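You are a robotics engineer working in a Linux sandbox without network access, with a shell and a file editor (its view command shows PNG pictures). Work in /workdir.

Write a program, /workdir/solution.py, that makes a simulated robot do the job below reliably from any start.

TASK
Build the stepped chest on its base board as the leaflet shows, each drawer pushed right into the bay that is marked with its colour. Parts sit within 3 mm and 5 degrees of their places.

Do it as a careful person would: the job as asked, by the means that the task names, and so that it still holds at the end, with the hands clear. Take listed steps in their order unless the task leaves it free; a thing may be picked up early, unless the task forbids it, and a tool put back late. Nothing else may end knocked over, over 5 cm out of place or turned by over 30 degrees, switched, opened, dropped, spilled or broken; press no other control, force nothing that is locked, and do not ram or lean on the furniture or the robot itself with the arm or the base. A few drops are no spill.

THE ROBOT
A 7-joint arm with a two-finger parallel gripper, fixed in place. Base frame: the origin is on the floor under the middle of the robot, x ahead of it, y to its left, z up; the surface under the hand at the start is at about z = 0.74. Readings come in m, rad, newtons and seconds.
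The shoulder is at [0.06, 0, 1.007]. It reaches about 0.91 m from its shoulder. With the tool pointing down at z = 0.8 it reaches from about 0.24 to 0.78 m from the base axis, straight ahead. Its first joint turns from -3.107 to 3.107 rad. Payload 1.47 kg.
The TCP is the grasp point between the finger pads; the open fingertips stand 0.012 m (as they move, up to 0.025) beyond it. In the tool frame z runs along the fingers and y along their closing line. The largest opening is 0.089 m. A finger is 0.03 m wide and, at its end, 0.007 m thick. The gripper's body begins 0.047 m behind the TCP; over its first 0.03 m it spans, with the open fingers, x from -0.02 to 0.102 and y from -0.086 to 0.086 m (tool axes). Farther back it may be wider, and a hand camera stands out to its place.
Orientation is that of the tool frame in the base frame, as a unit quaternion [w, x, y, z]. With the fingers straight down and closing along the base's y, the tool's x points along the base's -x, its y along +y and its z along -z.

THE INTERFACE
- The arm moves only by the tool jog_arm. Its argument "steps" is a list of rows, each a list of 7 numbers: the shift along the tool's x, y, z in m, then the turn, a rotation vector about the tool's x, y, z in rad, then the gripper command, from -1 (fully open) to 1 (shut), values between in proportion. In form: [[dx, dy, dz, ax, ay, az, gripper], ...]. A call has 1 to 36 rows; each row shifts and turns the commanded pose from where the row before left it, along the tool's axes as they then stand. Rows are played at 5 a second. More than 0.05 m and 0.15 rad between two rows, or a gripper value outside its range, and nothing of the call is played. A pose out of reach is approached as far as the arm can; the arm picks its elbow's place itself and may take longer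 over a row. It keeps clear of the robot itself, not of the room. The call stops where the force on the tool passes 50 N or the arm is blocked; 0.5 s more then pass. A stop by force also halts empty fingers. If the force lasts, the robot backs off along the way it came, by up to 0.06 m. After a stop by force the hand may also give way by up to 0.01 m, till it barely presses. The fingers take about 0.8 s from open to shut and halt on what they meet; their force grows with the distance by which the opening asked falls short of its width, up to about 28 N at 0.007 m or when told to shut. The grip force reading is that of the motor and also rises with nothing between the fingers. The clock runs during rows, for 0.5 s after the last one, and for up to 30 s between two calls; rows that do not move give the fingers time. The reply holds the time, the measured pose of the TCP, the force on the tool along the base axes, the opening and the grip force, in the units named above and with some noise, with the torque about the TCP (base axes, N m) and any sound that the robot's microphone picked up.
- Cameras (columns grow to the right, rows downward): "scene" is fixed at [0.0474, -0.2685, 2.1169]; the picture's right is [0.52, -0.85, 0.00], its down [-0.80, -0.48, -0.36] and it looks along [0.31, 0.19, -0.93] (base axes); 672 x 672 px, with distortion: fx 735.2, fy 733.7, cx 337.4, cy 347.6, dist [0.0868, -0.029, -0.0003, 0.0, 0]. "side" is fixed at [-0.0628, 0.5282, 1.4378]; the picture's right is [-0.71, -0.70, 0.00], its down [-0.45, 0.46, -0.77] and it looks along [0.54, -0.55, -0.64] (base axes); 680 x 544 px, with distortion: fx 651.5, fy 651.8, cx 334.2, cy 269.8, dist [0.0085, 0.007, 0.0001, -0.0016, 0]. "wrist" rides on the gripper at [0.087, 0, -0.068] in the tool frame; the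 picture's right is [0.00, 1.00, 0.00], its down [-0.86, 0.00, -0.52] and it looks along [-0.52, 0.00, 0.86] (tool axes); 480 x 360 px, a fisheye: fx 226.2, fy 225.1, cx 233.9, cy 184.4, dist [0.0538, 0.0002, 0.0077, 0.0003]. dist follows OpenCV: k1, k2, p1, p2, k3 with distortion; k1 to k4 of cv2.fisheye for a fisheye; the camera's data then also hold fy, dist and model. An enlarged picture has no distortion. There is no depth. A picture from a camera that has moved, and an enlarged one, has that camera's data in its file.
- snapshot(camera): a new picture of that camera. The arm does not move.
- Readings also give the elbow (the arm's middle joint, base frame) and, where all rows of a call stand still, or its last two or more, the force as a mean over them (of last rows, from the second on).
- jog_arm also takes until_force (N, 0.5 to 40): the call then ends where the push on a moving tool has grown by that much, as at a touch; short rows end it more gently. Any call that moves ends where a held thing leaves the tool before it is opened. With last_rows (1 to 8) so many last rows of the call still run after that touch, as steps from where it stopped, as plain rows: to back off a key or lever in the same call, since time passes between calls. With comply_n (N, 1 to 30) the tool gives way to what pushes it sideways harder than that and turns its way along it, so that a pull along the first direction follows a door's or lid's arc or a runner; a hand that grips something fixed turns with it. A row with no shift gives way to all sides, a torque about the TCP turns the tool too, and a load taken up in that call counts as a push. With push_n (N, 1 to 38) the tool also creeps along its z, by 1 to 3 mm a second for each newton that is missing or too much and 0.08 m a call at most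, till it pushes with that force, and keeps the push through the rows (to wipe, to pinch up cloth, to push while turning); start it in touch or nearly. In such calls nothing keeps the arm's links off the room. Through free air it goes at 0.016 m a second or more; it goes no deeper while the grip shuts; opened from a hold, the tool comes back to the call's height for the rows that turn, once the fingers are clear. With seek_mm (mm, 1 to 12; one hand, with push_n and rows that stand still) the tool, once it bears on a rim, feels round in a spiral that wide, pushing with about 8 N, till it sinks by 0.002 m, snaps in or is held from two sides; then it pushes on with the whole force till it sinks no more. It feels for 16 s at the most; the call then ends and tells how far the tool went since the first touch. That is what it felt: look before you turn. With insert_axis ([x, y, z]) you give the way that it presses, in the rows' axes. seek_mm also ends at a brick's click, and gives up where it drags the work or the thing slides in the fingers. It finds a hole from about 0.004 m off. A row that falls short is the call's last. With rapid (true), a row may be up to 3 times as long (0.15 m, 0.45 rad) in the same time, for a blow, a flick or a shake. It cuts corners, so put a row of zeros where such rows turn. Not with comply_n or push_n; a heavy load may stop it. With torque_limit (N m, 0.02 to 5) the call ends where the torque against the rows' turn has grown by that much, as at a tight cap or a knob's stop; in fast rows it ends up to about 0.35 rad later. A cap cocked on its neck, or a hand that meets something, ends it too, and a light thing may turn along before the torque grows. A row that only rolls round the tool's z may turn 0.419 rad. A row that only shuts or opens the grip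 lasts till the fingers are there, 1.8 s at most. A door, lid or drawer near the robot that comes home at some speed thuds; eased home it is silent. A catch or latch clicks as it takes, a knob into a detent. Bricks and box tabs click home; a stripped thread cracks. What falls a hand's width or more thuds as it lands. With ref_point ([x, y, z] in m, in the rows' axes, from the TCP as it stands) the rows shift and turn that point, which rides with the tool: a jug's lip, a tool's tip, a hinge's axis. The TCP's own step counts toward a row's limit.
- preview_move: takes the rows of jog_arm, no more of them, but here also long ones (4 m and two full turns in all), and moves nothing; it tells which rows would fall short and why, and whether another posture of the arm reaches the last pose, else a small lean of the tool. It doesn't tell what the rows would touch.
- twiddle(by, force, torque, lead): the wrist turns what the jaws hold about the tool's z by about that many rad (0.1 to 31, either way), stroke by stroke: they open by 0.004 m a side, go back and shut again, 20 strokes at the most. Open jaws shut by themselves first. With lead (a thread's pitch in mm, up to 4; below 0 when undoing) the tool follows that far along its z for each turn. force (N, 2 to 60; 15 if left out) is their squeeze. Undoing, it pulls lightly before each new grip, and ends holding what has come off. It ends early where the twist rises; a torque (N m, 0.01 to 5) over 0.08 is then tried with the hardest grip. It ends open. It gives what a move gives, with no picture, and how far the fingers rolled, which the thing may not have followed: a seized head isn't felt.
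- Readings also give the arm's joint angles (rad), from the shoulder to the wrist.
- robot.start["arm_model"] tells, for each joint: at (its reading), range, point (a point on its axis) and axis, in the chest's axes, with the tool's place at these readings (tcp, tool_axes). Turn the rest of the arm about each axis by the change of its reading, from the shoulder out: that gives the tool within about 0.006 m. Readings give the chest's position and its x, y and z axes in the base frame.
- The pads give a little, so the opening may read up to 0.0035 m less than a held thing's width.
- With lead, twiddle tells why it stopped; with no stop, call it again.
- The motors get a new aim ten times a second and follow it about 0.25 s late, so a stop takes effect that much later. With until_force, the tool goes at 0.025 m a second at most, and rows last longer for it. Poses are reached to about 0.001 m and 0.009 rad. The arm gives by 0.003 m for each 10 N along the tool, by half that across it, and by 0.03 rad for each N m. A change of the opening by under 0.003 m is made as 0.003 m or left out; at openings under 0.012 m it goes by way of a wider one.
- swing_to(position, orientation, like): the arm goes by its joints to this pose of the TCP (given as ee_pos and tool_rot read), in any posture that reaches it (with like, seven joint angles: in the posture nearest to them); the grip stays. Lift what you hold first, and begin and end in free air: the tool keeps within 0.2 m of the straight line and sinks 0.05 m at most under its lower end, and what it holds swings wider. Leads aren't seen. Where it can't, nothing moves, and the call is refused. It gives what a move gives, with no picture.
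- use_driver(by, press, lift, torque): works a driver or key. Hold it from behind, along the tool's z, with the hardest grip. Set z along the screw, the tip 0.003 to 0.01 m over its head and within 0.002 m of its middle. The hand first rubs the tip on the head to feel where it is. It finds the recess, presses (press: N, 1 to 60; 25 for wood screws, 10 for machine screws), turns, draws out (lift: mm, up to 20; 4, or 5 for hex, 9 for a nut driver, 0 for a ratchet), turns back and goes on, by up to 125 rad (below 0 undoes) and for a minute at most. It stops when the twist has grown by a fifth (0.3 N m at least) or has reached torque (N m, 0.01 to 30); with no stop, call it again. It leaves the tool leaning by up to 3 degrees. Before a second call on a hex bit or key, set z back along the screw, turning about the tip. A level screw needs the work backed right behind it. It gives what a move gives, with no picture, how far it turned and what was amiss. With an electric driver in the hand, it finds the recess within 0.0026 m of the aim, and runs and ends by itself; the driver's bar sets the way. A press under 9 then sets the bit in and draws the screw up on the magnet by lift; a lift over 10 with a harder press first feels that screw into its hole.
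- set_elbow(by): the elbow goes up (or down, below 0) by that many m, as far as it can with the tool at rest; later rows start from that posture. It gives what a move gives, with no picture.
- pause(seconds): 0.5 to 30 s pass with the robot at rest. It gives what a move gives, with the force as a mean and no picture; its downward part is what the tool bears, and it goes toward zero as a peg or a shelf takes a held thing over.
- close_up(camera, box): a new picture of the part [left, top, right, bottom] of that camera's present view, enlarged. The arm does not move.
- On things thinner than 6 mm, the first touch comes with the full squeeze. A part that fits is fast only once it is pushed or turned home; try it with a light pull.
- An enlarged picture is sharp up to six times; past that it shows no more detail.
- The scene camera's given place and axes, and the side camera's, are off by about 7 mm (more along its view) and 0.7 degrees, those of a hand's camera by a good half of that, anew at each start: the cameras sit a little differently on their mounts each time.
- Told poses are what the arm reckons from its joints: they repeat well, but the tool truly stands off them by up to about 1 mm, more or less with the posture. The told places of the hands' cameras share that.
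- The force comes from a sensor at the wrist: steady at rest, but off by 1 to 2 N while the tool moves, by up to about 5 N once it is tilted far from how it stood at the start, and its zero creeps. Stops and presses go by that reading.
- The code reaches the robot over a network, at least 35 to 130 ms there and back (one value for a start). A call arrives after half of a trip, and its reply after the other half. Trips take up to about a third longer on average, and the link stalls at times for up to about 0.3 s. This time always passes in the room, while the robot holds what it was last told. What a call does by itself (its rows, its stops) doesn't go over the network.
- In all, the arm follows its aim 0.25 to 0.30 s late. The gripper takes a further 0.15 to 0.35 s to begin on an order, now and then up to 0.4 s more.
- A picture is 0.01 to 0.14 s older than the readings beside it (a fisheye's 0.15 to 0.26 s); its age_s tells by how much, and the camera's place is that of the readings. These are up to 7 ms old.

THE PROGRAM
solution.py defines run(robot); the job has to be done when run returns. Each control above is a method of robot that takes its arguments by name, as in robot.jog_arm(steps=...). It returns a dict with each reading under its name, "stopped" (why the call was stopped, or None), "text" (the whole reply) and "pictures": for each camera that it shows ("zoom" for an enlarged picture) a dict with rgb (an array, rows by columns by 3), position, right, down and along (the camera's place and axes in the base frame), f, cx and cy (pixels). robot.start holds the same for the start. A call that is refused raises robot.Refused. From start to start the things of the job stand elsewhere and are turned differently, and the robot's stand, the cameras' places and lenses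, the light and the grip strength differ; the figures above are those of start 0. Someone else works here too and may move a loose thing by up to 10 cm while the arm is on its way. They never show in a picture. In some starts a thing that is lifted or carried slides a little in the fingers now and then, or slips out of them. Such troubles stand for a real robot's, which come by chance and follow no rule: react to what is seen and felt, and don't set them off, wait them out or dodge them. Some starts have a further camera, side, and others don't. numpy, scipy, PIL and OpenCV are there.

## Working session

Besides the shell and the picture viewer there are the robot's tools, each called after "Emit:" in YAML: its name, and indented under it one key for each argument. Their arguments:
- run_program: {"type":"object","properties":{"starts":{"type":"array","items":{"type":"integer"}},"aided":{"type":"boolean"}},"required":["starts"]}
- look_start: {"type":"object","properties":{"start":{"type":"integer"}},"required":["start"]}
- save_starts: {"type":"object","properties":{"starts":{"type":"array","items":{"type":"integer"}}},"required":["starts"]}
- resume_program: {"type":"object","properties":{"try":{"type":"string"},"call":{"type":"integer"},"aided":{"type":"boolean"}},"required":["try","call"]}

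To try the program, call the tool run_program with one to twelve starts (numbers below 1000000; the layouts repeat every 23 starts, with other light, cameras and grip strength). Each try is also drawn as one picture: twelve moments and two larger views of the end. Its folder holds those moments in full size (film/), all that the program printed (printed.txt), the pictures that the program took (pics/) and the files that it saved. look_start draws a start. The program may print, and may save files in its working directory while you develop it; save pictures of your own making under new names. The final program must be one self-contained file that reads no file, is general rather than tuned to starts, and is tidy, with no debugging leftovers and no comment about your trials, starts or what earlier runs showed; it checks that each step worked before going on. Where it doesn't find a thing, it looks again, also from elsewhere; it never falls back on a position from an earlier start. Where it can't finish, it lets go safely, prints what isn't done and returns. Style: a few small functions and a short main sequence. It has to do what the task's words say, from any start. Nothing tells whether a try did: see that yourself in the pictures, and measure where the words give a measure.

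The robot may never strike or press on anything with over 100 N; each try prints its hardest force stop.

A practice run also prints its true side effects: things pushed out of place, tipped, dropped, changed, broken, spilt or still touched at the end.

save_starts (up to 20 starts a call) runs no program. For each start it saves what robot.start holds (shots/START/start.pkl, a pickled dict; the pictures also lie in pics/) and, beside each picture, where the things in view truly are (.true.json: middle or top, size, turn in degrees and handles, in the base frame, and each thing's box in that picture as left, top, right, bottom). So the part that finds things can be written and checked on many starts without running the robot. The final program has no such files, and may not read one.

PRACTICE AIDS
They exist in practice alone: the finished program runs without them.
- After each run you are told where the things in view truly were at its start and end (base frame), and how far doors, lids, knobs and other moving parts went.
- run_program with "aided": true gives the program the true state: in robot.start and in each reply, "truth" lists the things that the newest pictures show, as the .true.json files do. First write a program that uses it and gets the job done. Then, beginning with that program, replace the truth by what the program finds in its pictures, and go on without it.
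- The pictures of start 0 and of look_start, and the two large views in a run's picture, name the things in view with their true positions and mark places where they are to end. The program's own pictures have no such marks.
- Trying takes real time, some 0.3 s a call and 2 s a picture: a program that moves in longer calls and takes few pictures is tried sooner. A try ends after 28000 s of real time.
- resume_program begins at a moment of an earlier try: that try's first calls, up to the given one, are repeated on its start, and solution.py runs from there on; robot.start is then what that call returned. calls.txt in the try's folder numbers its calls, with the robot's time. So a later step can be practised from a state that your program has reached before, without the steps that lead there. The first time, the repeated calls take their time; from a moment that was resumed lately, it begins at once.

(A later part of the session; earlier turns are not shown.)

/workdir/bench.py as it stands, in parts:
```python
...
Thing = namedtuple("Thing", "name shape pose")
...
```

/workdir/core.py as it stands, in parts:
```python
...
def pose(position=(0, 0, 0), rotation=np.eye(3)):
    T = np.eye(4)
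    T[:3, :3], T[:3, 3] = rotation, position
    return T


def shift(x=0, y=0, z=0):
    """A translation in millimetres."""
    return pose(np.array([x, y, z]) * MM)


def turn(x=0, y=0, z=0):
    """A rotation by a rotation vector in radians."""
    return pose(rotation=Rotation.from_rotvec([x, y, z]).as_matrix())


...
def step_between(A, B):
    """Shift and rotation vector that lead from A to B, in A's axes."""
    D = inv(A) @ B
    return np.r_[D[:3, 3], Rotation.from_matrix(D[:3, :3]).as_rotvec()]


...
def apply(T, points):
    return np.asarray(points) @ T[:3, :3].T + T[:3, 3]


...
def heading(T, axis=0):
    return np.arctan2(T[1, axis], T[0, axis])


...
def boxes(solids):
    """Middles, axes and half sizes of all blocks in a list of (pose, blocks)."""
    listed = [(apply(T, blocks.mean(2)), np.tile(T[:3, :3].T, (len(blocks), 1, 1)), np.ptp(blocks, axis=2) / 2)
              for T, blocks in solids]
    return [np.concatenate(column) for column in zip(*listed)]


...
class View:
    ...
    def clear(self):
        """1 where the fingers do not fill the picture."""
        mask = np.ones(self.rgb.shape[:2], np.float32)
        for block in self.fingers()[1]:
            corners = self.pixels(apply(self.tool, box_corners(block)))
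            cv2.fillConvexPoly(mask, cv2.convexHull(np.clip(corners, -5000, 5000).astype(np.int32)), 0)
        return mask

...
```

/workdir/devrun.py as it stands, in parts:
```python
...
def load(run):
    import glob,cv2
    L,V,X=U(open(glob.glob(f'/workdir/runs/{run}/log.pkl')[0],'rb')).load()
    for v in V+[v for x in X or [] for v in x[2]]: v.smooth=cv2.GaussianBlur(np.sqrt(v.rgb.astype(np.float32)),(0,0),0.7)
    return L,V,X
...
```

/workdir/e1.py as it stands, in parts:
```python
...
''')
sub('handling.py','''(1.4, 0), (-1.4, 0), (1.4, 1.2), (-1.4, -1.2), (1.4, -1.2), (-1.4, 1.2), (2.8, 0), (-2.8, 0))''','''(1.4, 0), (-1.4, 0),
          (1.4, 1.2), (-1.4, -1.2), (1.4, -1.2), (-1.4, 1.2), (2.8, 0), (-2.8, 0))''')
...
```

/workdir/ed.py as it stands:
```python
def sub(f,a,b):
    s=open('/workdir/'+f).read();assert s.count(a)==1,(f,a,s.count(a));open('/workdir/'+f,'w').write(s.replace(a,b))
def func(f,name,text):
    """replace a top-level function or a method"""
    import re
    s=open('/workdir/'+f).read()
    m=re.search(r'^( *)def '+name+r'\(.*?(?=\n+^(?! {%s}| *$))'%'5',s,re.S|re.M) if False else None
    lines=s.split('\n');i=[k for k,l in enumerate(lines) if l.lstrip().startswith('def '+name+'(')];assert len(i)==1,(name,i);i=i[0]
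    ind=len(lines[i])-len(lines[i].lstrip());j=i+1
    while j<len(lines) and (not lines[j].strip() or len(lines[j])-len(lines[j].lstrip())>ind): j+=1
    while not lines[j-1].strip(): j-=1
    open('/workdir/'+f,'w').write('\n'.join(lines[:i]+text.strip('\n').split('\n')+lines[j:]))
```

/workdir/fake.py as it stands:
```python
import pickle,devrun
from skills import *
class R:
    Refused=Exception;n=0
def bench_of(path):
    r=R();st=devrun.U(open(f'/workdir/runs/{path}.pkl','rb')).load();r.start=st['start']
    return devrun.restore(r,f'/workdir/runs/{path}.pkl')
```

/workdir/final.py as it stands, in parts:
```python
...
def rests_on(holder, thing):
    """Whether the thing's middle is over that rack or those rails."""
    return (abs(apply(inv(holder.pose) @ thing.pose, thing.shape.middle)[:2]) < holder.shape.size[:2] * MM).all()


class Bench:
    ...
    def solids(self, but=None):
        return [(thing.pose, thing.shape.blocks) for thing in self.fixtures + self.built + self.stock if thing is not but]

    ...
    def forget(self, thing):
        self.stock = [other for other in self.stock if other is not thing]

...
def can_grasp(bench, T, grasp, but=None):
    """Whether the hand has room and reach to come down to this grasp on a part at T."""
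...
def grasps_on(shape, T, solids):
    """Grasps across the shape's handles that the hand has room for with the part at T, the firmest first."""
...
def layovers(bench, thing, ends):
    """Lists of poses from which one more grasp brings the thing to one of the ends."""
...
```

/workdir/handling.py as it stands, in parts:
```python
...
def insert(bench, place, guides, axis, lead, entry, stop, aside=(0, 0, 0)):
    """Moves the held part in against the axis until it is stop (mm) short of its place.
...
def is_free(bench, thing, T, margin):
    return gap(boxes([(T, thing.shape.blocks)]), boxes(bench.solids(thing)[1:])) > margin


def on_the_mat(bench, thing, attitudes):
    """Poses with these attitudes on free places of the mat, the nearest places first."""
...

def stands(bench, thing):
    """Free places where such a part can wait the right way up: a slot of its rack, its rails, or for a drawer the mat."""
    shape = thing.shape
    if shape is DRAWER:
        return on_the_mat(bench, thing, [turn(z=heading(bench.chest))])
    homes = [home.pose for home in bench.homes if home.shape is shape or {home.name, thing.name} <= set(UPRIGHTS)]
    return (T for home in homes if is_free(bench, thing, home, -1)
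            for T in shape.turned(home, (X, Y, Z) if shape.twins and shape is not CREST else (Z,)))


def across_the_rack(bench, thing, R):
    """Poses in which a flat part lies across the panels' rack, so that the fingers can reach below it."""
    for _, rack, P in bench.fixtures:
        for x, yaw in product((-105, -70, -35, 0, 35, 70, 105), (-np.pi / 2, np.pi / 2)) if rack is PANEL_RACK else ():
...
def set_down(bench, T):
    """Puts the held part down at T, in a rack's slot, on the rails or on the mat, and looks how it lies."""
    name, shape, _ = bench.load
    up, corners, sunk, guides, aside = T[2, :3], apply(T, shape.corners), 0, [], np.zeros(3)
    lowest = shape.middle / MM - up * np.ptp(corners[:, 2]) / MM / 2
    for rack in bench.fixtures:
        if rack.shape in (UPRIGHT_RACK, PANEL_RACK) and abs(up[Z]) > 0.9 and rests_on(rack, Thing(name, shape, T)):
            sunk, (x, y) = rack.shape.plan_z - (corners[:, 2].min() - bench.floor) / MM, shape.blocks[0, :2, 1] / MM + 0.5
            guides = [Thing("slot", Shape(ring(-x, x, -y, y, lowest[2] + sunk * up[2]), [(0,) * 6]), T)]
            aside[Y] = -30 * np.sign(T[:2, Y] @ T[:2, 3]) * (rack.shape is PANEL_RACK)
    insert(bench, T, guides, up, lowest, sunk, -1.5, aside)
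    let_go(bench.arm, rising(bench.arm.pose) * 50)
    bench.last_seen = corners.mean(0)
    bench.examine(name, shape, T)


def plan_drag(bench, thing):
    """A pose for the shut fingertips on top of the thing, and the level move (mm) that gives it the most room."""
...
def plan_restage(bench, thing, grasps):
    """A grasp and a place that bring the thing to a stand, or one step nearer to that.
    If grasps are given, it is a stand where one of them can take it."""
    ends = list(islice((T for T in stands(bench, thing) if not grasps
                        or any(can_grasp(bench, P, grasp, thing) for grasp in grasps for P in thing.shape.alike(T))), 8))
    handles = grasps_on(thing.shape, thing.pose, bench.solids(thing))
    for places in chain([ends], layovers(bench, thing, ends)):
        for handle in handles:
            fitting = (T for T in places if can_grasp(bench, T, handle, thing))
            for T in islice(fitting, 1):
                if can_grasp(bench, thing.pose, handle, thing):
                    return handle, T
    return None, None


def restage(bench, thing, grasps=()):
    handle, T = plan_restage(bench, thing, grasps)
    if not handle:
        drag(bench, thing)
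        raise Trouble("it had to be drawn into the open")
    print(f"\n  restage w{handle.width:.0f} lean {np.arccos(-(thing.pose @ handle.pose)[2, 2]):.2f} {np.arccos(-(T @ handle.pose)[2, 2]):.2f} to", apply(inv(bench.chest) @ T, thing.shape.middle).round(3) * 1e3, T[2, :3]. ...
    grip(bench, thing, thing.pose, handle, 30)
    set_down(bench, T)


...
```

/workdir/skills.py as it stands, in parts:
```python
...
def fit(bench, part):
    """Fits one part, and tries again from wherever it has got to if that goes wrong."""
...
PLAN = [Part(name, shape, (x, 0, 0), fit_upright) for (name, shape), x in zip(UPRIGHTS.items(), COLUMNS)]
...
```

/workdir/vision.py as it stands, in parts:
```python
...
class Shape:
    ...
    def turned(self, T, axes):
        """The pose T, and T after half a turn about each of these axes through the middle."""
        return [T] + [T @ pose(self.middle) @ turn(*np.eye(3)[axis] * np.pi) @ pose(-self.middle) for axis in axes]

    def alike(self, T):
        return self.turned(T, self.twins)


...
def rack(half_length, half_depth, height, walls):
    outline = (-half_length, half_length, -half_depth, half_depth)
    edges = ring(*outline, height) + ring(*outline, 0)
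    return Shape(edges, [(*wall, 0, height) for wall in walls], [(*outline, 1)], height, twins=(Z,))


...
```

```bash
cd /workdir; python3 - <<'E'
from ed import *
func('handling.py','stands','''def stands(bench, thing):
    """Free places where such a part can wait the right way up: a slot of its rack, its rails, or for a drawer the mat.
    The upright that comes next may also stand in empty mortises."""
    name, shape, _ = thing
    if shape is DRAWER:
        return on_the_mat(bench, thing, [turn(z=heading(bench.chest))])
    homes = [home.pose for home in bench.homes
             if (home.shape is shape or {home.name, name} <= set(UPRIGHTS)) and is_free(bench, thing, home.pose, -1)]
    if name not in UPRIGHTS:
        return (T for home in homes for T in shape.turned(home, (Z,) if shape is CREST else (X, Y, Z)))
    mortises = [bench.chest @ shift(*part.place) for part in bench.wanted if part.name in UPRIGHTS]
    return (home @ turn(z=yaw) for home in mortises * (name == bench.wanted[0].name) + homes for yaw in (0, np.pi))
''')
sub('handling.py','''    for rack in bench.fixtures:
        if rack.shape in (UPRIGHT_RACK, PANEL_RACK) and abs(up[Z]) > 0.9 and rests_on(rack, Thing(name, shape, T)):
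''','''    for rack in (holder for holder in bench.fixtures if abs(up[Z]) > 0.9 and rests_on(holder, Thing(name, shape, T))):
        if rack.shape is BASE:
            sunk, guides = 12, [rack]
        if rack.shape in (UPRIGHT_RACK, PANEL_RACK):
''')
sub('handling.py','for P in thing.shape.alike(T))), 8))','for P in thing.shape.alike(T))), 10))')
sub('handling.py','{np.arccos(-(thing.pose @ handle.pose)[2, 2]):.2f} {np.arccos(-(T @ handle.pose)[2, 2]):.2f}','{np.arccos(-(thing.pose @ handle.pose)[2, 2] * .9999):.2f} {np.arccos(-(T @ handle.pose)[2, 2] * .9999):.2f}')
E
cat > t68.py <<'E'
"""offline: can the planner bring a part that lies flat on the mat to a good grasp?  t68.py KS N SEED"""
import sys,time,io,contextlib
from fake import *
import handling
RUNS='033_start23 037_start47 040_start48 037_start49 033_start27 033_start28 033_start29 033_start7 040_start31 037_start56 040_start57 049_start39 055_start41 055_start42 055_start45'.split()
class Done(Exception): pass
def state(run,k):
    b=bench_of(run+'/cp0')
    for part in PLAN[:k]:
        b.forget([t for t in b.stock if t.name==part.name][0]);b.wanted.remove(part)
        b.built.append(Thing(part.name,part.shape,b.chest@shift(*part.place)))
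    b.find=lambda name:[t for t in b.stock if t.name==name]
    return b
def sample_drop(b,part,rng):
    th=[t for t in b.stock if t.name==part.name][0];b.forget(th);shape=part.shape
    A,B=apply(th.pose,shape.middle),apply(b.chest@shift(*part.place),shape.middle)
    for _ in range(3000):
        p=A+(B-A)*rng.uniform()+rng.normal(size=3)*.05
        axis=np.ptp(shape.blocks[0],axis=1).argmin();sign=rng.choice([-1,1])
        if shape is DRAWER: axis,sign=[(2,-1),(2,-1),(2,1),(0,1),(0,-1),(1,1)][rng.integers(6)]
        R=turn(z=rng.uniform(0,6.3))@pose(rotation=Rotation.align_vectors([0,0,-1],np.eye(3)[axis]*sign+1e-6)[0].as_matrix())
        T=pose([*(p-apply(R,shape.middle))[:2],b.floor-apply(R,shape.corners)[:,2].min()])@R
        t=Thing(part.name,shape,T)
        if is_free(b,t,T,1) and apply(inv(b.chest),p)[1]>-.2: b.stock.insert(0,t);return t
LOG=[]
def grip_(b,thing,T,grasp,lift):
    if sys._getframe(1).f_code.co_name=='take': raise Done
    b.forget(thing);b.load=thing;b.arm.pose=T@grasp.pose
def set_down_(b,T):
    LOG.append('S' if abs(T[2,2])>.9 else 'L');b.stock.insert(0,b.load._replace(pose=T))
def drag_(b,thing):
    tip,move=plan_drag(b,thing);LOG.append('d');b.forget(thing);b.stock.insert(0,thing._replace(pose=shift(*move)@thing.pose))
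handling.grip,handling.set_down,handling.drag=grip_,set_down_,drag_
def trial(seed,k):
    rng=np.random.default_rng([seed,k]);run=RUNS[seed%len(RUNS)];b=state(run,k);b.arm.robot.n=0;part=PLAN[k]
    th=sample_drop(b,part,rng);LOG.clear();t=time.process_time();res='LOOP'
    if th is None: return
    b.arm.pose=pose(apply(th.pose,part.shape.middle))
    for _ in range(5):
        try:
            with contextlib.redirect_stdout(io.StringIO()): part.fit(b,part,b.chest@shift(*part.place))
        except Done: res='ok';break
        except Trouble as e: LOG.append('!' * ('cannot' in str(e)))
        except Lost as e: res='LOST';break
    print(seed,k,run,res,''.join(LOG),(apply(inv(b.chest)@th.pose,part.shape.middle)[:2]*1e3).round(),f'{time.process_time()-t:.0f}s',flush=True)
if __name__=='__main__':
    for seed in eval(sys.argv[2]):
        for k in eval(sys.argv[1]): trial(seed,k)
E
export OMP_NUM_THREADS=1; (timeout 500 python3 t68.py '(0,1)' 'range(30)' > /tmp/a.txt 2>&1 &  timeout 500 python3 t68.py '(2,3)' 'range(30)' > /tmp/b.txt 2>&1; wait); cat /tmp/a.txt /tmp/b.txt | awk '{print $2,$4,($5~/^\[/?"":$5)}' | sort | uniq -c; grep -hv " ok " /tmp/a.txt /tmp/b.txt | head -20
```

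```text
      5 0 LOST 
      4 0 ok LS
      2 1 LOST 
      5 1 ok LS
      1 1 ok S
      1 2 LOST 
     13 2 ok LS
      3 2 ok S
     15 3 ok LS
      1 3 ok S
0 0 033_start23 LOST  [-263.  306.] 51s
0 1 033_start23 LOST  [-143.  325.] 58s
2 1 040_start48 LOST  [-41. 340.] 40s
4 0 033_start27 LOST  [-289.  307.] 59s
5 0 033_start28 LOST  [-377.  262.] 57s
6 0 033_start29 LOST  [-313.  230.] 58s
7 0 033_start7 LOST  [-349.  284.] 46s
7 2 033_start7 LOST  [-250.  330.] 95s
```

```bash
cd /workdir; sed -i 's/p=A+(B-A)\*rng.uniform()+rng.normal(size=3)\*.05/p=A+(B-A)*rng.uniform()+rng.uniform(-.09,.09,3)/' t68.py; export OMP_NUM_THREADS=1; (timeout 560 python3 t68.py '(0,1,4)' 'range(30)' > /tmp/a.txt 2>&1 &  timeout 560 python3 t68.py '(5,6,7,9,10,13,16,19)' 'range(30)' > /tmp/b.txt 2>&1; wait); cat /tmp/a.txt /tmp/b.txt | awk '{print $2,$4,($5~/^\[/?"":$5)}' | sort -n | uniq -c | tr '\n' ';' | tr -s ' '; echo; grep -hv " ok " /tmp/a.txt /tmp/b.txt | head -30
```

```text
 12 0 ok LS; 9 0 ok S; 22 1 ok LS; 5 1 ok S; 1 1 ok dLS; 8 4 ok LS; 15 4 ok S; 5 4 ok dS; 1 4 ok ddS; 1 4 ok dddS; 11 5 ok LS; 9 5 ok S; 1 5 ok dS; 3 6 LOOP ddddd; 1 6 LOST ; 16 6 ok LS; 20 7 ok ; 8 9 ok ; 10 9 ok S; 1 9 ok d; 1 9 ok dS; 20 10 ok ; 20 13 ok ; 18 16 ok ; 2 16 ok S; 1 19 LOOP ddddd; 19 19 ok LS;
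5 6 033_start28 LOOP ddddd [194.  38.] 12s
11 6 049_start39 LOOP ddddd [181.  68.] 12s
12 6 055_start41 LOOP ddddd [ 49. 143.] 15s
13 6 055_start42 LOST  [159.  28.] 13s
13 19 055_start42 LOOP ddddd [-45.  92.] 44s
```

```bash
cd /workdir; cat > t69.py <<'E'
from t68 import *
import t68
pr=handling.plan_restage
def plan(b,thing,grasps):
    ends = list(islice((T for T in stands(b, thing) if not grasps or any(can_grasp(b, P, g, thing) for g in grasps for P in thing.shape.alike(T))), 10))
    H=grasps_on(thing.shape,thing.pose,b.solids(thing))
    print('  at',(apply(inv(b.chest)@thing.pose,thing.shape.middle)[:2]*1e3).round(),'ends',len(ends),'H',len(H),'ok',sum(can_grasp(b,thing.pose,h,thing) for h in H[:60]),'lay',[len(l) for l in layovers(b,thing,ends)],'spots',len(b.spots),file=sys.stderr)
    return pr(b,thing,grasps)
handling.plan_restage=plan
for s,k in eval(sys.argv[1]): trial(s,k)
E
export OMP_NUM_THREADS=1; python3 t69.py '[(5,6),(11,6),(12,6)]' > /tmp/a.txt 2>&1 & python3 t69.py '[(13,6),(13,19)]' > /tmp/b.txt 2>&1; wait; cat /tmp/a.txt /tmp/b.txt
```

```text
  at [194.  38.] ends 0 H 104 ok 60 lay [] spots 24
  at [172.  17.] ends 0 H 113 ok 60 lay [] spots 24
  at [200.  28.] ends 0 H 119 ok 60 lay [] spots 24
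  at [172.  17.] ends 0 H 113 ok 60 lay [] spots 24
  at [200.  28.] ends 0 H 119 ok 60 lay [] spots 24
5 6 033_start28 LOOP ddddd [194.  38.] 46s
  at [181.  68.] ends 0 H 109 ok 58 lay [] spots 28
  at [117. 131.] ends 0 H 133 ok 58 lay [] spots 28
  at [147. 131.] ends 0 H 141 ok 51 lay [] spots 28
  at [117. 131.] ends 0 H 133 ok 58 lay [] spots 28
  at [147. 131.] ends 0 H 141 ok 51 lay [] spots 28
11 6 049_start39 LOOP ddddd [181.  68.] 47s
  at [ 49. 143.] ends 0 H 205 ok 60 lay [] spots 21
  at [ 19. 143.] ends 0 H 207 ok 58 lay [] spots 21
  at [-11. 143.] ends 0 H 207 ok 57 lay [] spots 21
  at [ 17. 154.] ends 0 H 217 ok 54 lay [] spots 21
  at [-13. 154.] ends 0 H 222 ok 56 lay [] spots 21
12 6 055_start41 LOOP ddddd [ 49. 143.] 52s
  at [159.  28.] ends 4 H 0 ok 0 lay [12, 0, 12, 0] spots 28
13 6 055_start42 LOST  [159.  28.] 26s
  at [-45.  92.] ends 2 H 0 ok 0 lay [0, 0] spots 28
  at [-45. 122.] ends 2 H 134 ok 60 lay [0, 0] spots 28
  at [-165.  122.] ends 2 H 244 ok 60 lay [0, 0] spots 28
  at [-193.  111.] ends 2 H 263 ok 60 lay [0, 0] spots 28
  at [-221.  122.] ends 2 H 280 ok 60 lay [0, 0] spots 28
13 19 055_start42 LOOP ddddd [-45.  92.] 106s
```

```bash
cd /workdir; cat > t70.py <<'E'
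from fake import *
import json
np.set_printoptions(precision=1)
for run in '055_start41 055_start42 055_start45'.split():
    b=bench_of(run+'/cp0');S=json.load(open(f'runs/{run}/slots.json'))
    rack=[t for t in b.fixtures if t.shape is PANEL_RACK][0]
    for t in b.homes:
        for s in S:
            if s['name']==t.name:
                R=turn(z=np.radians(s['yaw']))[:3,:3]
                print(run,t.name[:6],'est-truth',(apply(t.pose,t.shape.middle)-s['centre'])@R*1e3,'truth in rack',apply(inv(rack.pose),s['centre'])*1e3,'rot',step_between(rack.pose,t.pose)[3:]*1e3,'gap',round(gap(boxes([(t.pose,t.shape.blocks)]),boxes([(rack.pose,rack.shape.blocks)])),1))
for run in '033_start28 049_start39'.split():
    b=bench_of(run+'/cp0');rack=[t for t in b.fixtures if t.shape is PANEL_RACK][0]
    print(run,[(apply(inv(rack.pose),t.pose[:3,3])*1e3).round(1).tolist() for t in b.homes if rests_on(rack,t)])
E
python3 t70.py
```

```text
055_start41 tall b est-truth [ 0.9 -0.1 -0.5] truth in rack [-36.3  -0.4  67.4] rot [-5.9 -0.7 -0.6] gap 0.2
055_start41 medium est-truth [ 1.6 -0.5 -0.6] truth in rack [-106.4   -0.    47.4] rot [-4.4  0.6 -1.3] gap 0.2
055_start41 short  est-truth [ 2.7  2.7 -0.7] truth in rack [32.9 -0.6 35.4] rot [-3.6 -0.   0.3] gap -1.1
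055_start41 crest  est-truth [ 1.2  0.1 -0.7] truth in rack [103.2   0.   30.4] rot [-1.4 -0.  -1.7] gap -0.2
055_start42 tall b est-truth [-1.5 -0.3  0.1] truth in rack [-33.5  -0.2  66.7] rot [-4.6  0.8 -1.7] gap 0.2
055_start42 medium est-truth [-1.2 -0.7  0.2] truth in rack [-103.5    0.3   46.7] rot [-5.5  0.9  0.2] gap 0.4
055_start42 short  est-truth [-0.7 -0.2 -0.1] truth in rack [36.5  0.3 34.7] rot [ 0.7  1.9 -0.2] gap 0.9
055_start42 crest  est-truth [-1.4  0.2  0.1] truth in rack [106.5  -0.2  29.7] rot [-0.7  0.6 -1.6] gap -0.1
055_start45 tall b est-truth [-1.7 -0.8  0.8] truth in rack [-33.5   0.5  65.9] rot [-4.7 -0.9 -2.2] gap 0.4
055_start45 medium est-truth [-1.  -0.9  1. ] truth in rack [-103.8    0.5   45.9] rot [-5.7  2.   1.3] gap 0.4
055_start45 short  est-truth [-0.1 -0.1  0.7] truth in rack [35.9  0.5 33.9] rot [-0.6  0.7  0.4] gap 0.6
055_start45 crest  est-truth [-1.  -0.3  0.7] truth in rack [106.2   0.5  29. ] rot [-3.7 -1.1 -1.7] gap -0.2
033_start28 [[-35.2, -0.7, 4.0], [-105.1, -0.5, 6.0], [33.7, 2.0, 15.9], [104.8, 0.2, 21.9]]
049_start39 [[-35.0, -0.3, 4.1], [-105.0, -0.3, 5.9], [34.0, 2.3, 15.6], [105.3, 0.1, 21.9]]
```

```bash
cd /workdir && wc -l core.py vision.py hunt.py bench.py handling.py skills.py
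```

```text
  367 core.py
  388 vision.py
  149 hunt.py
  252 bench.py
  420 handling.py
  264 skills.py
 1840 total
```

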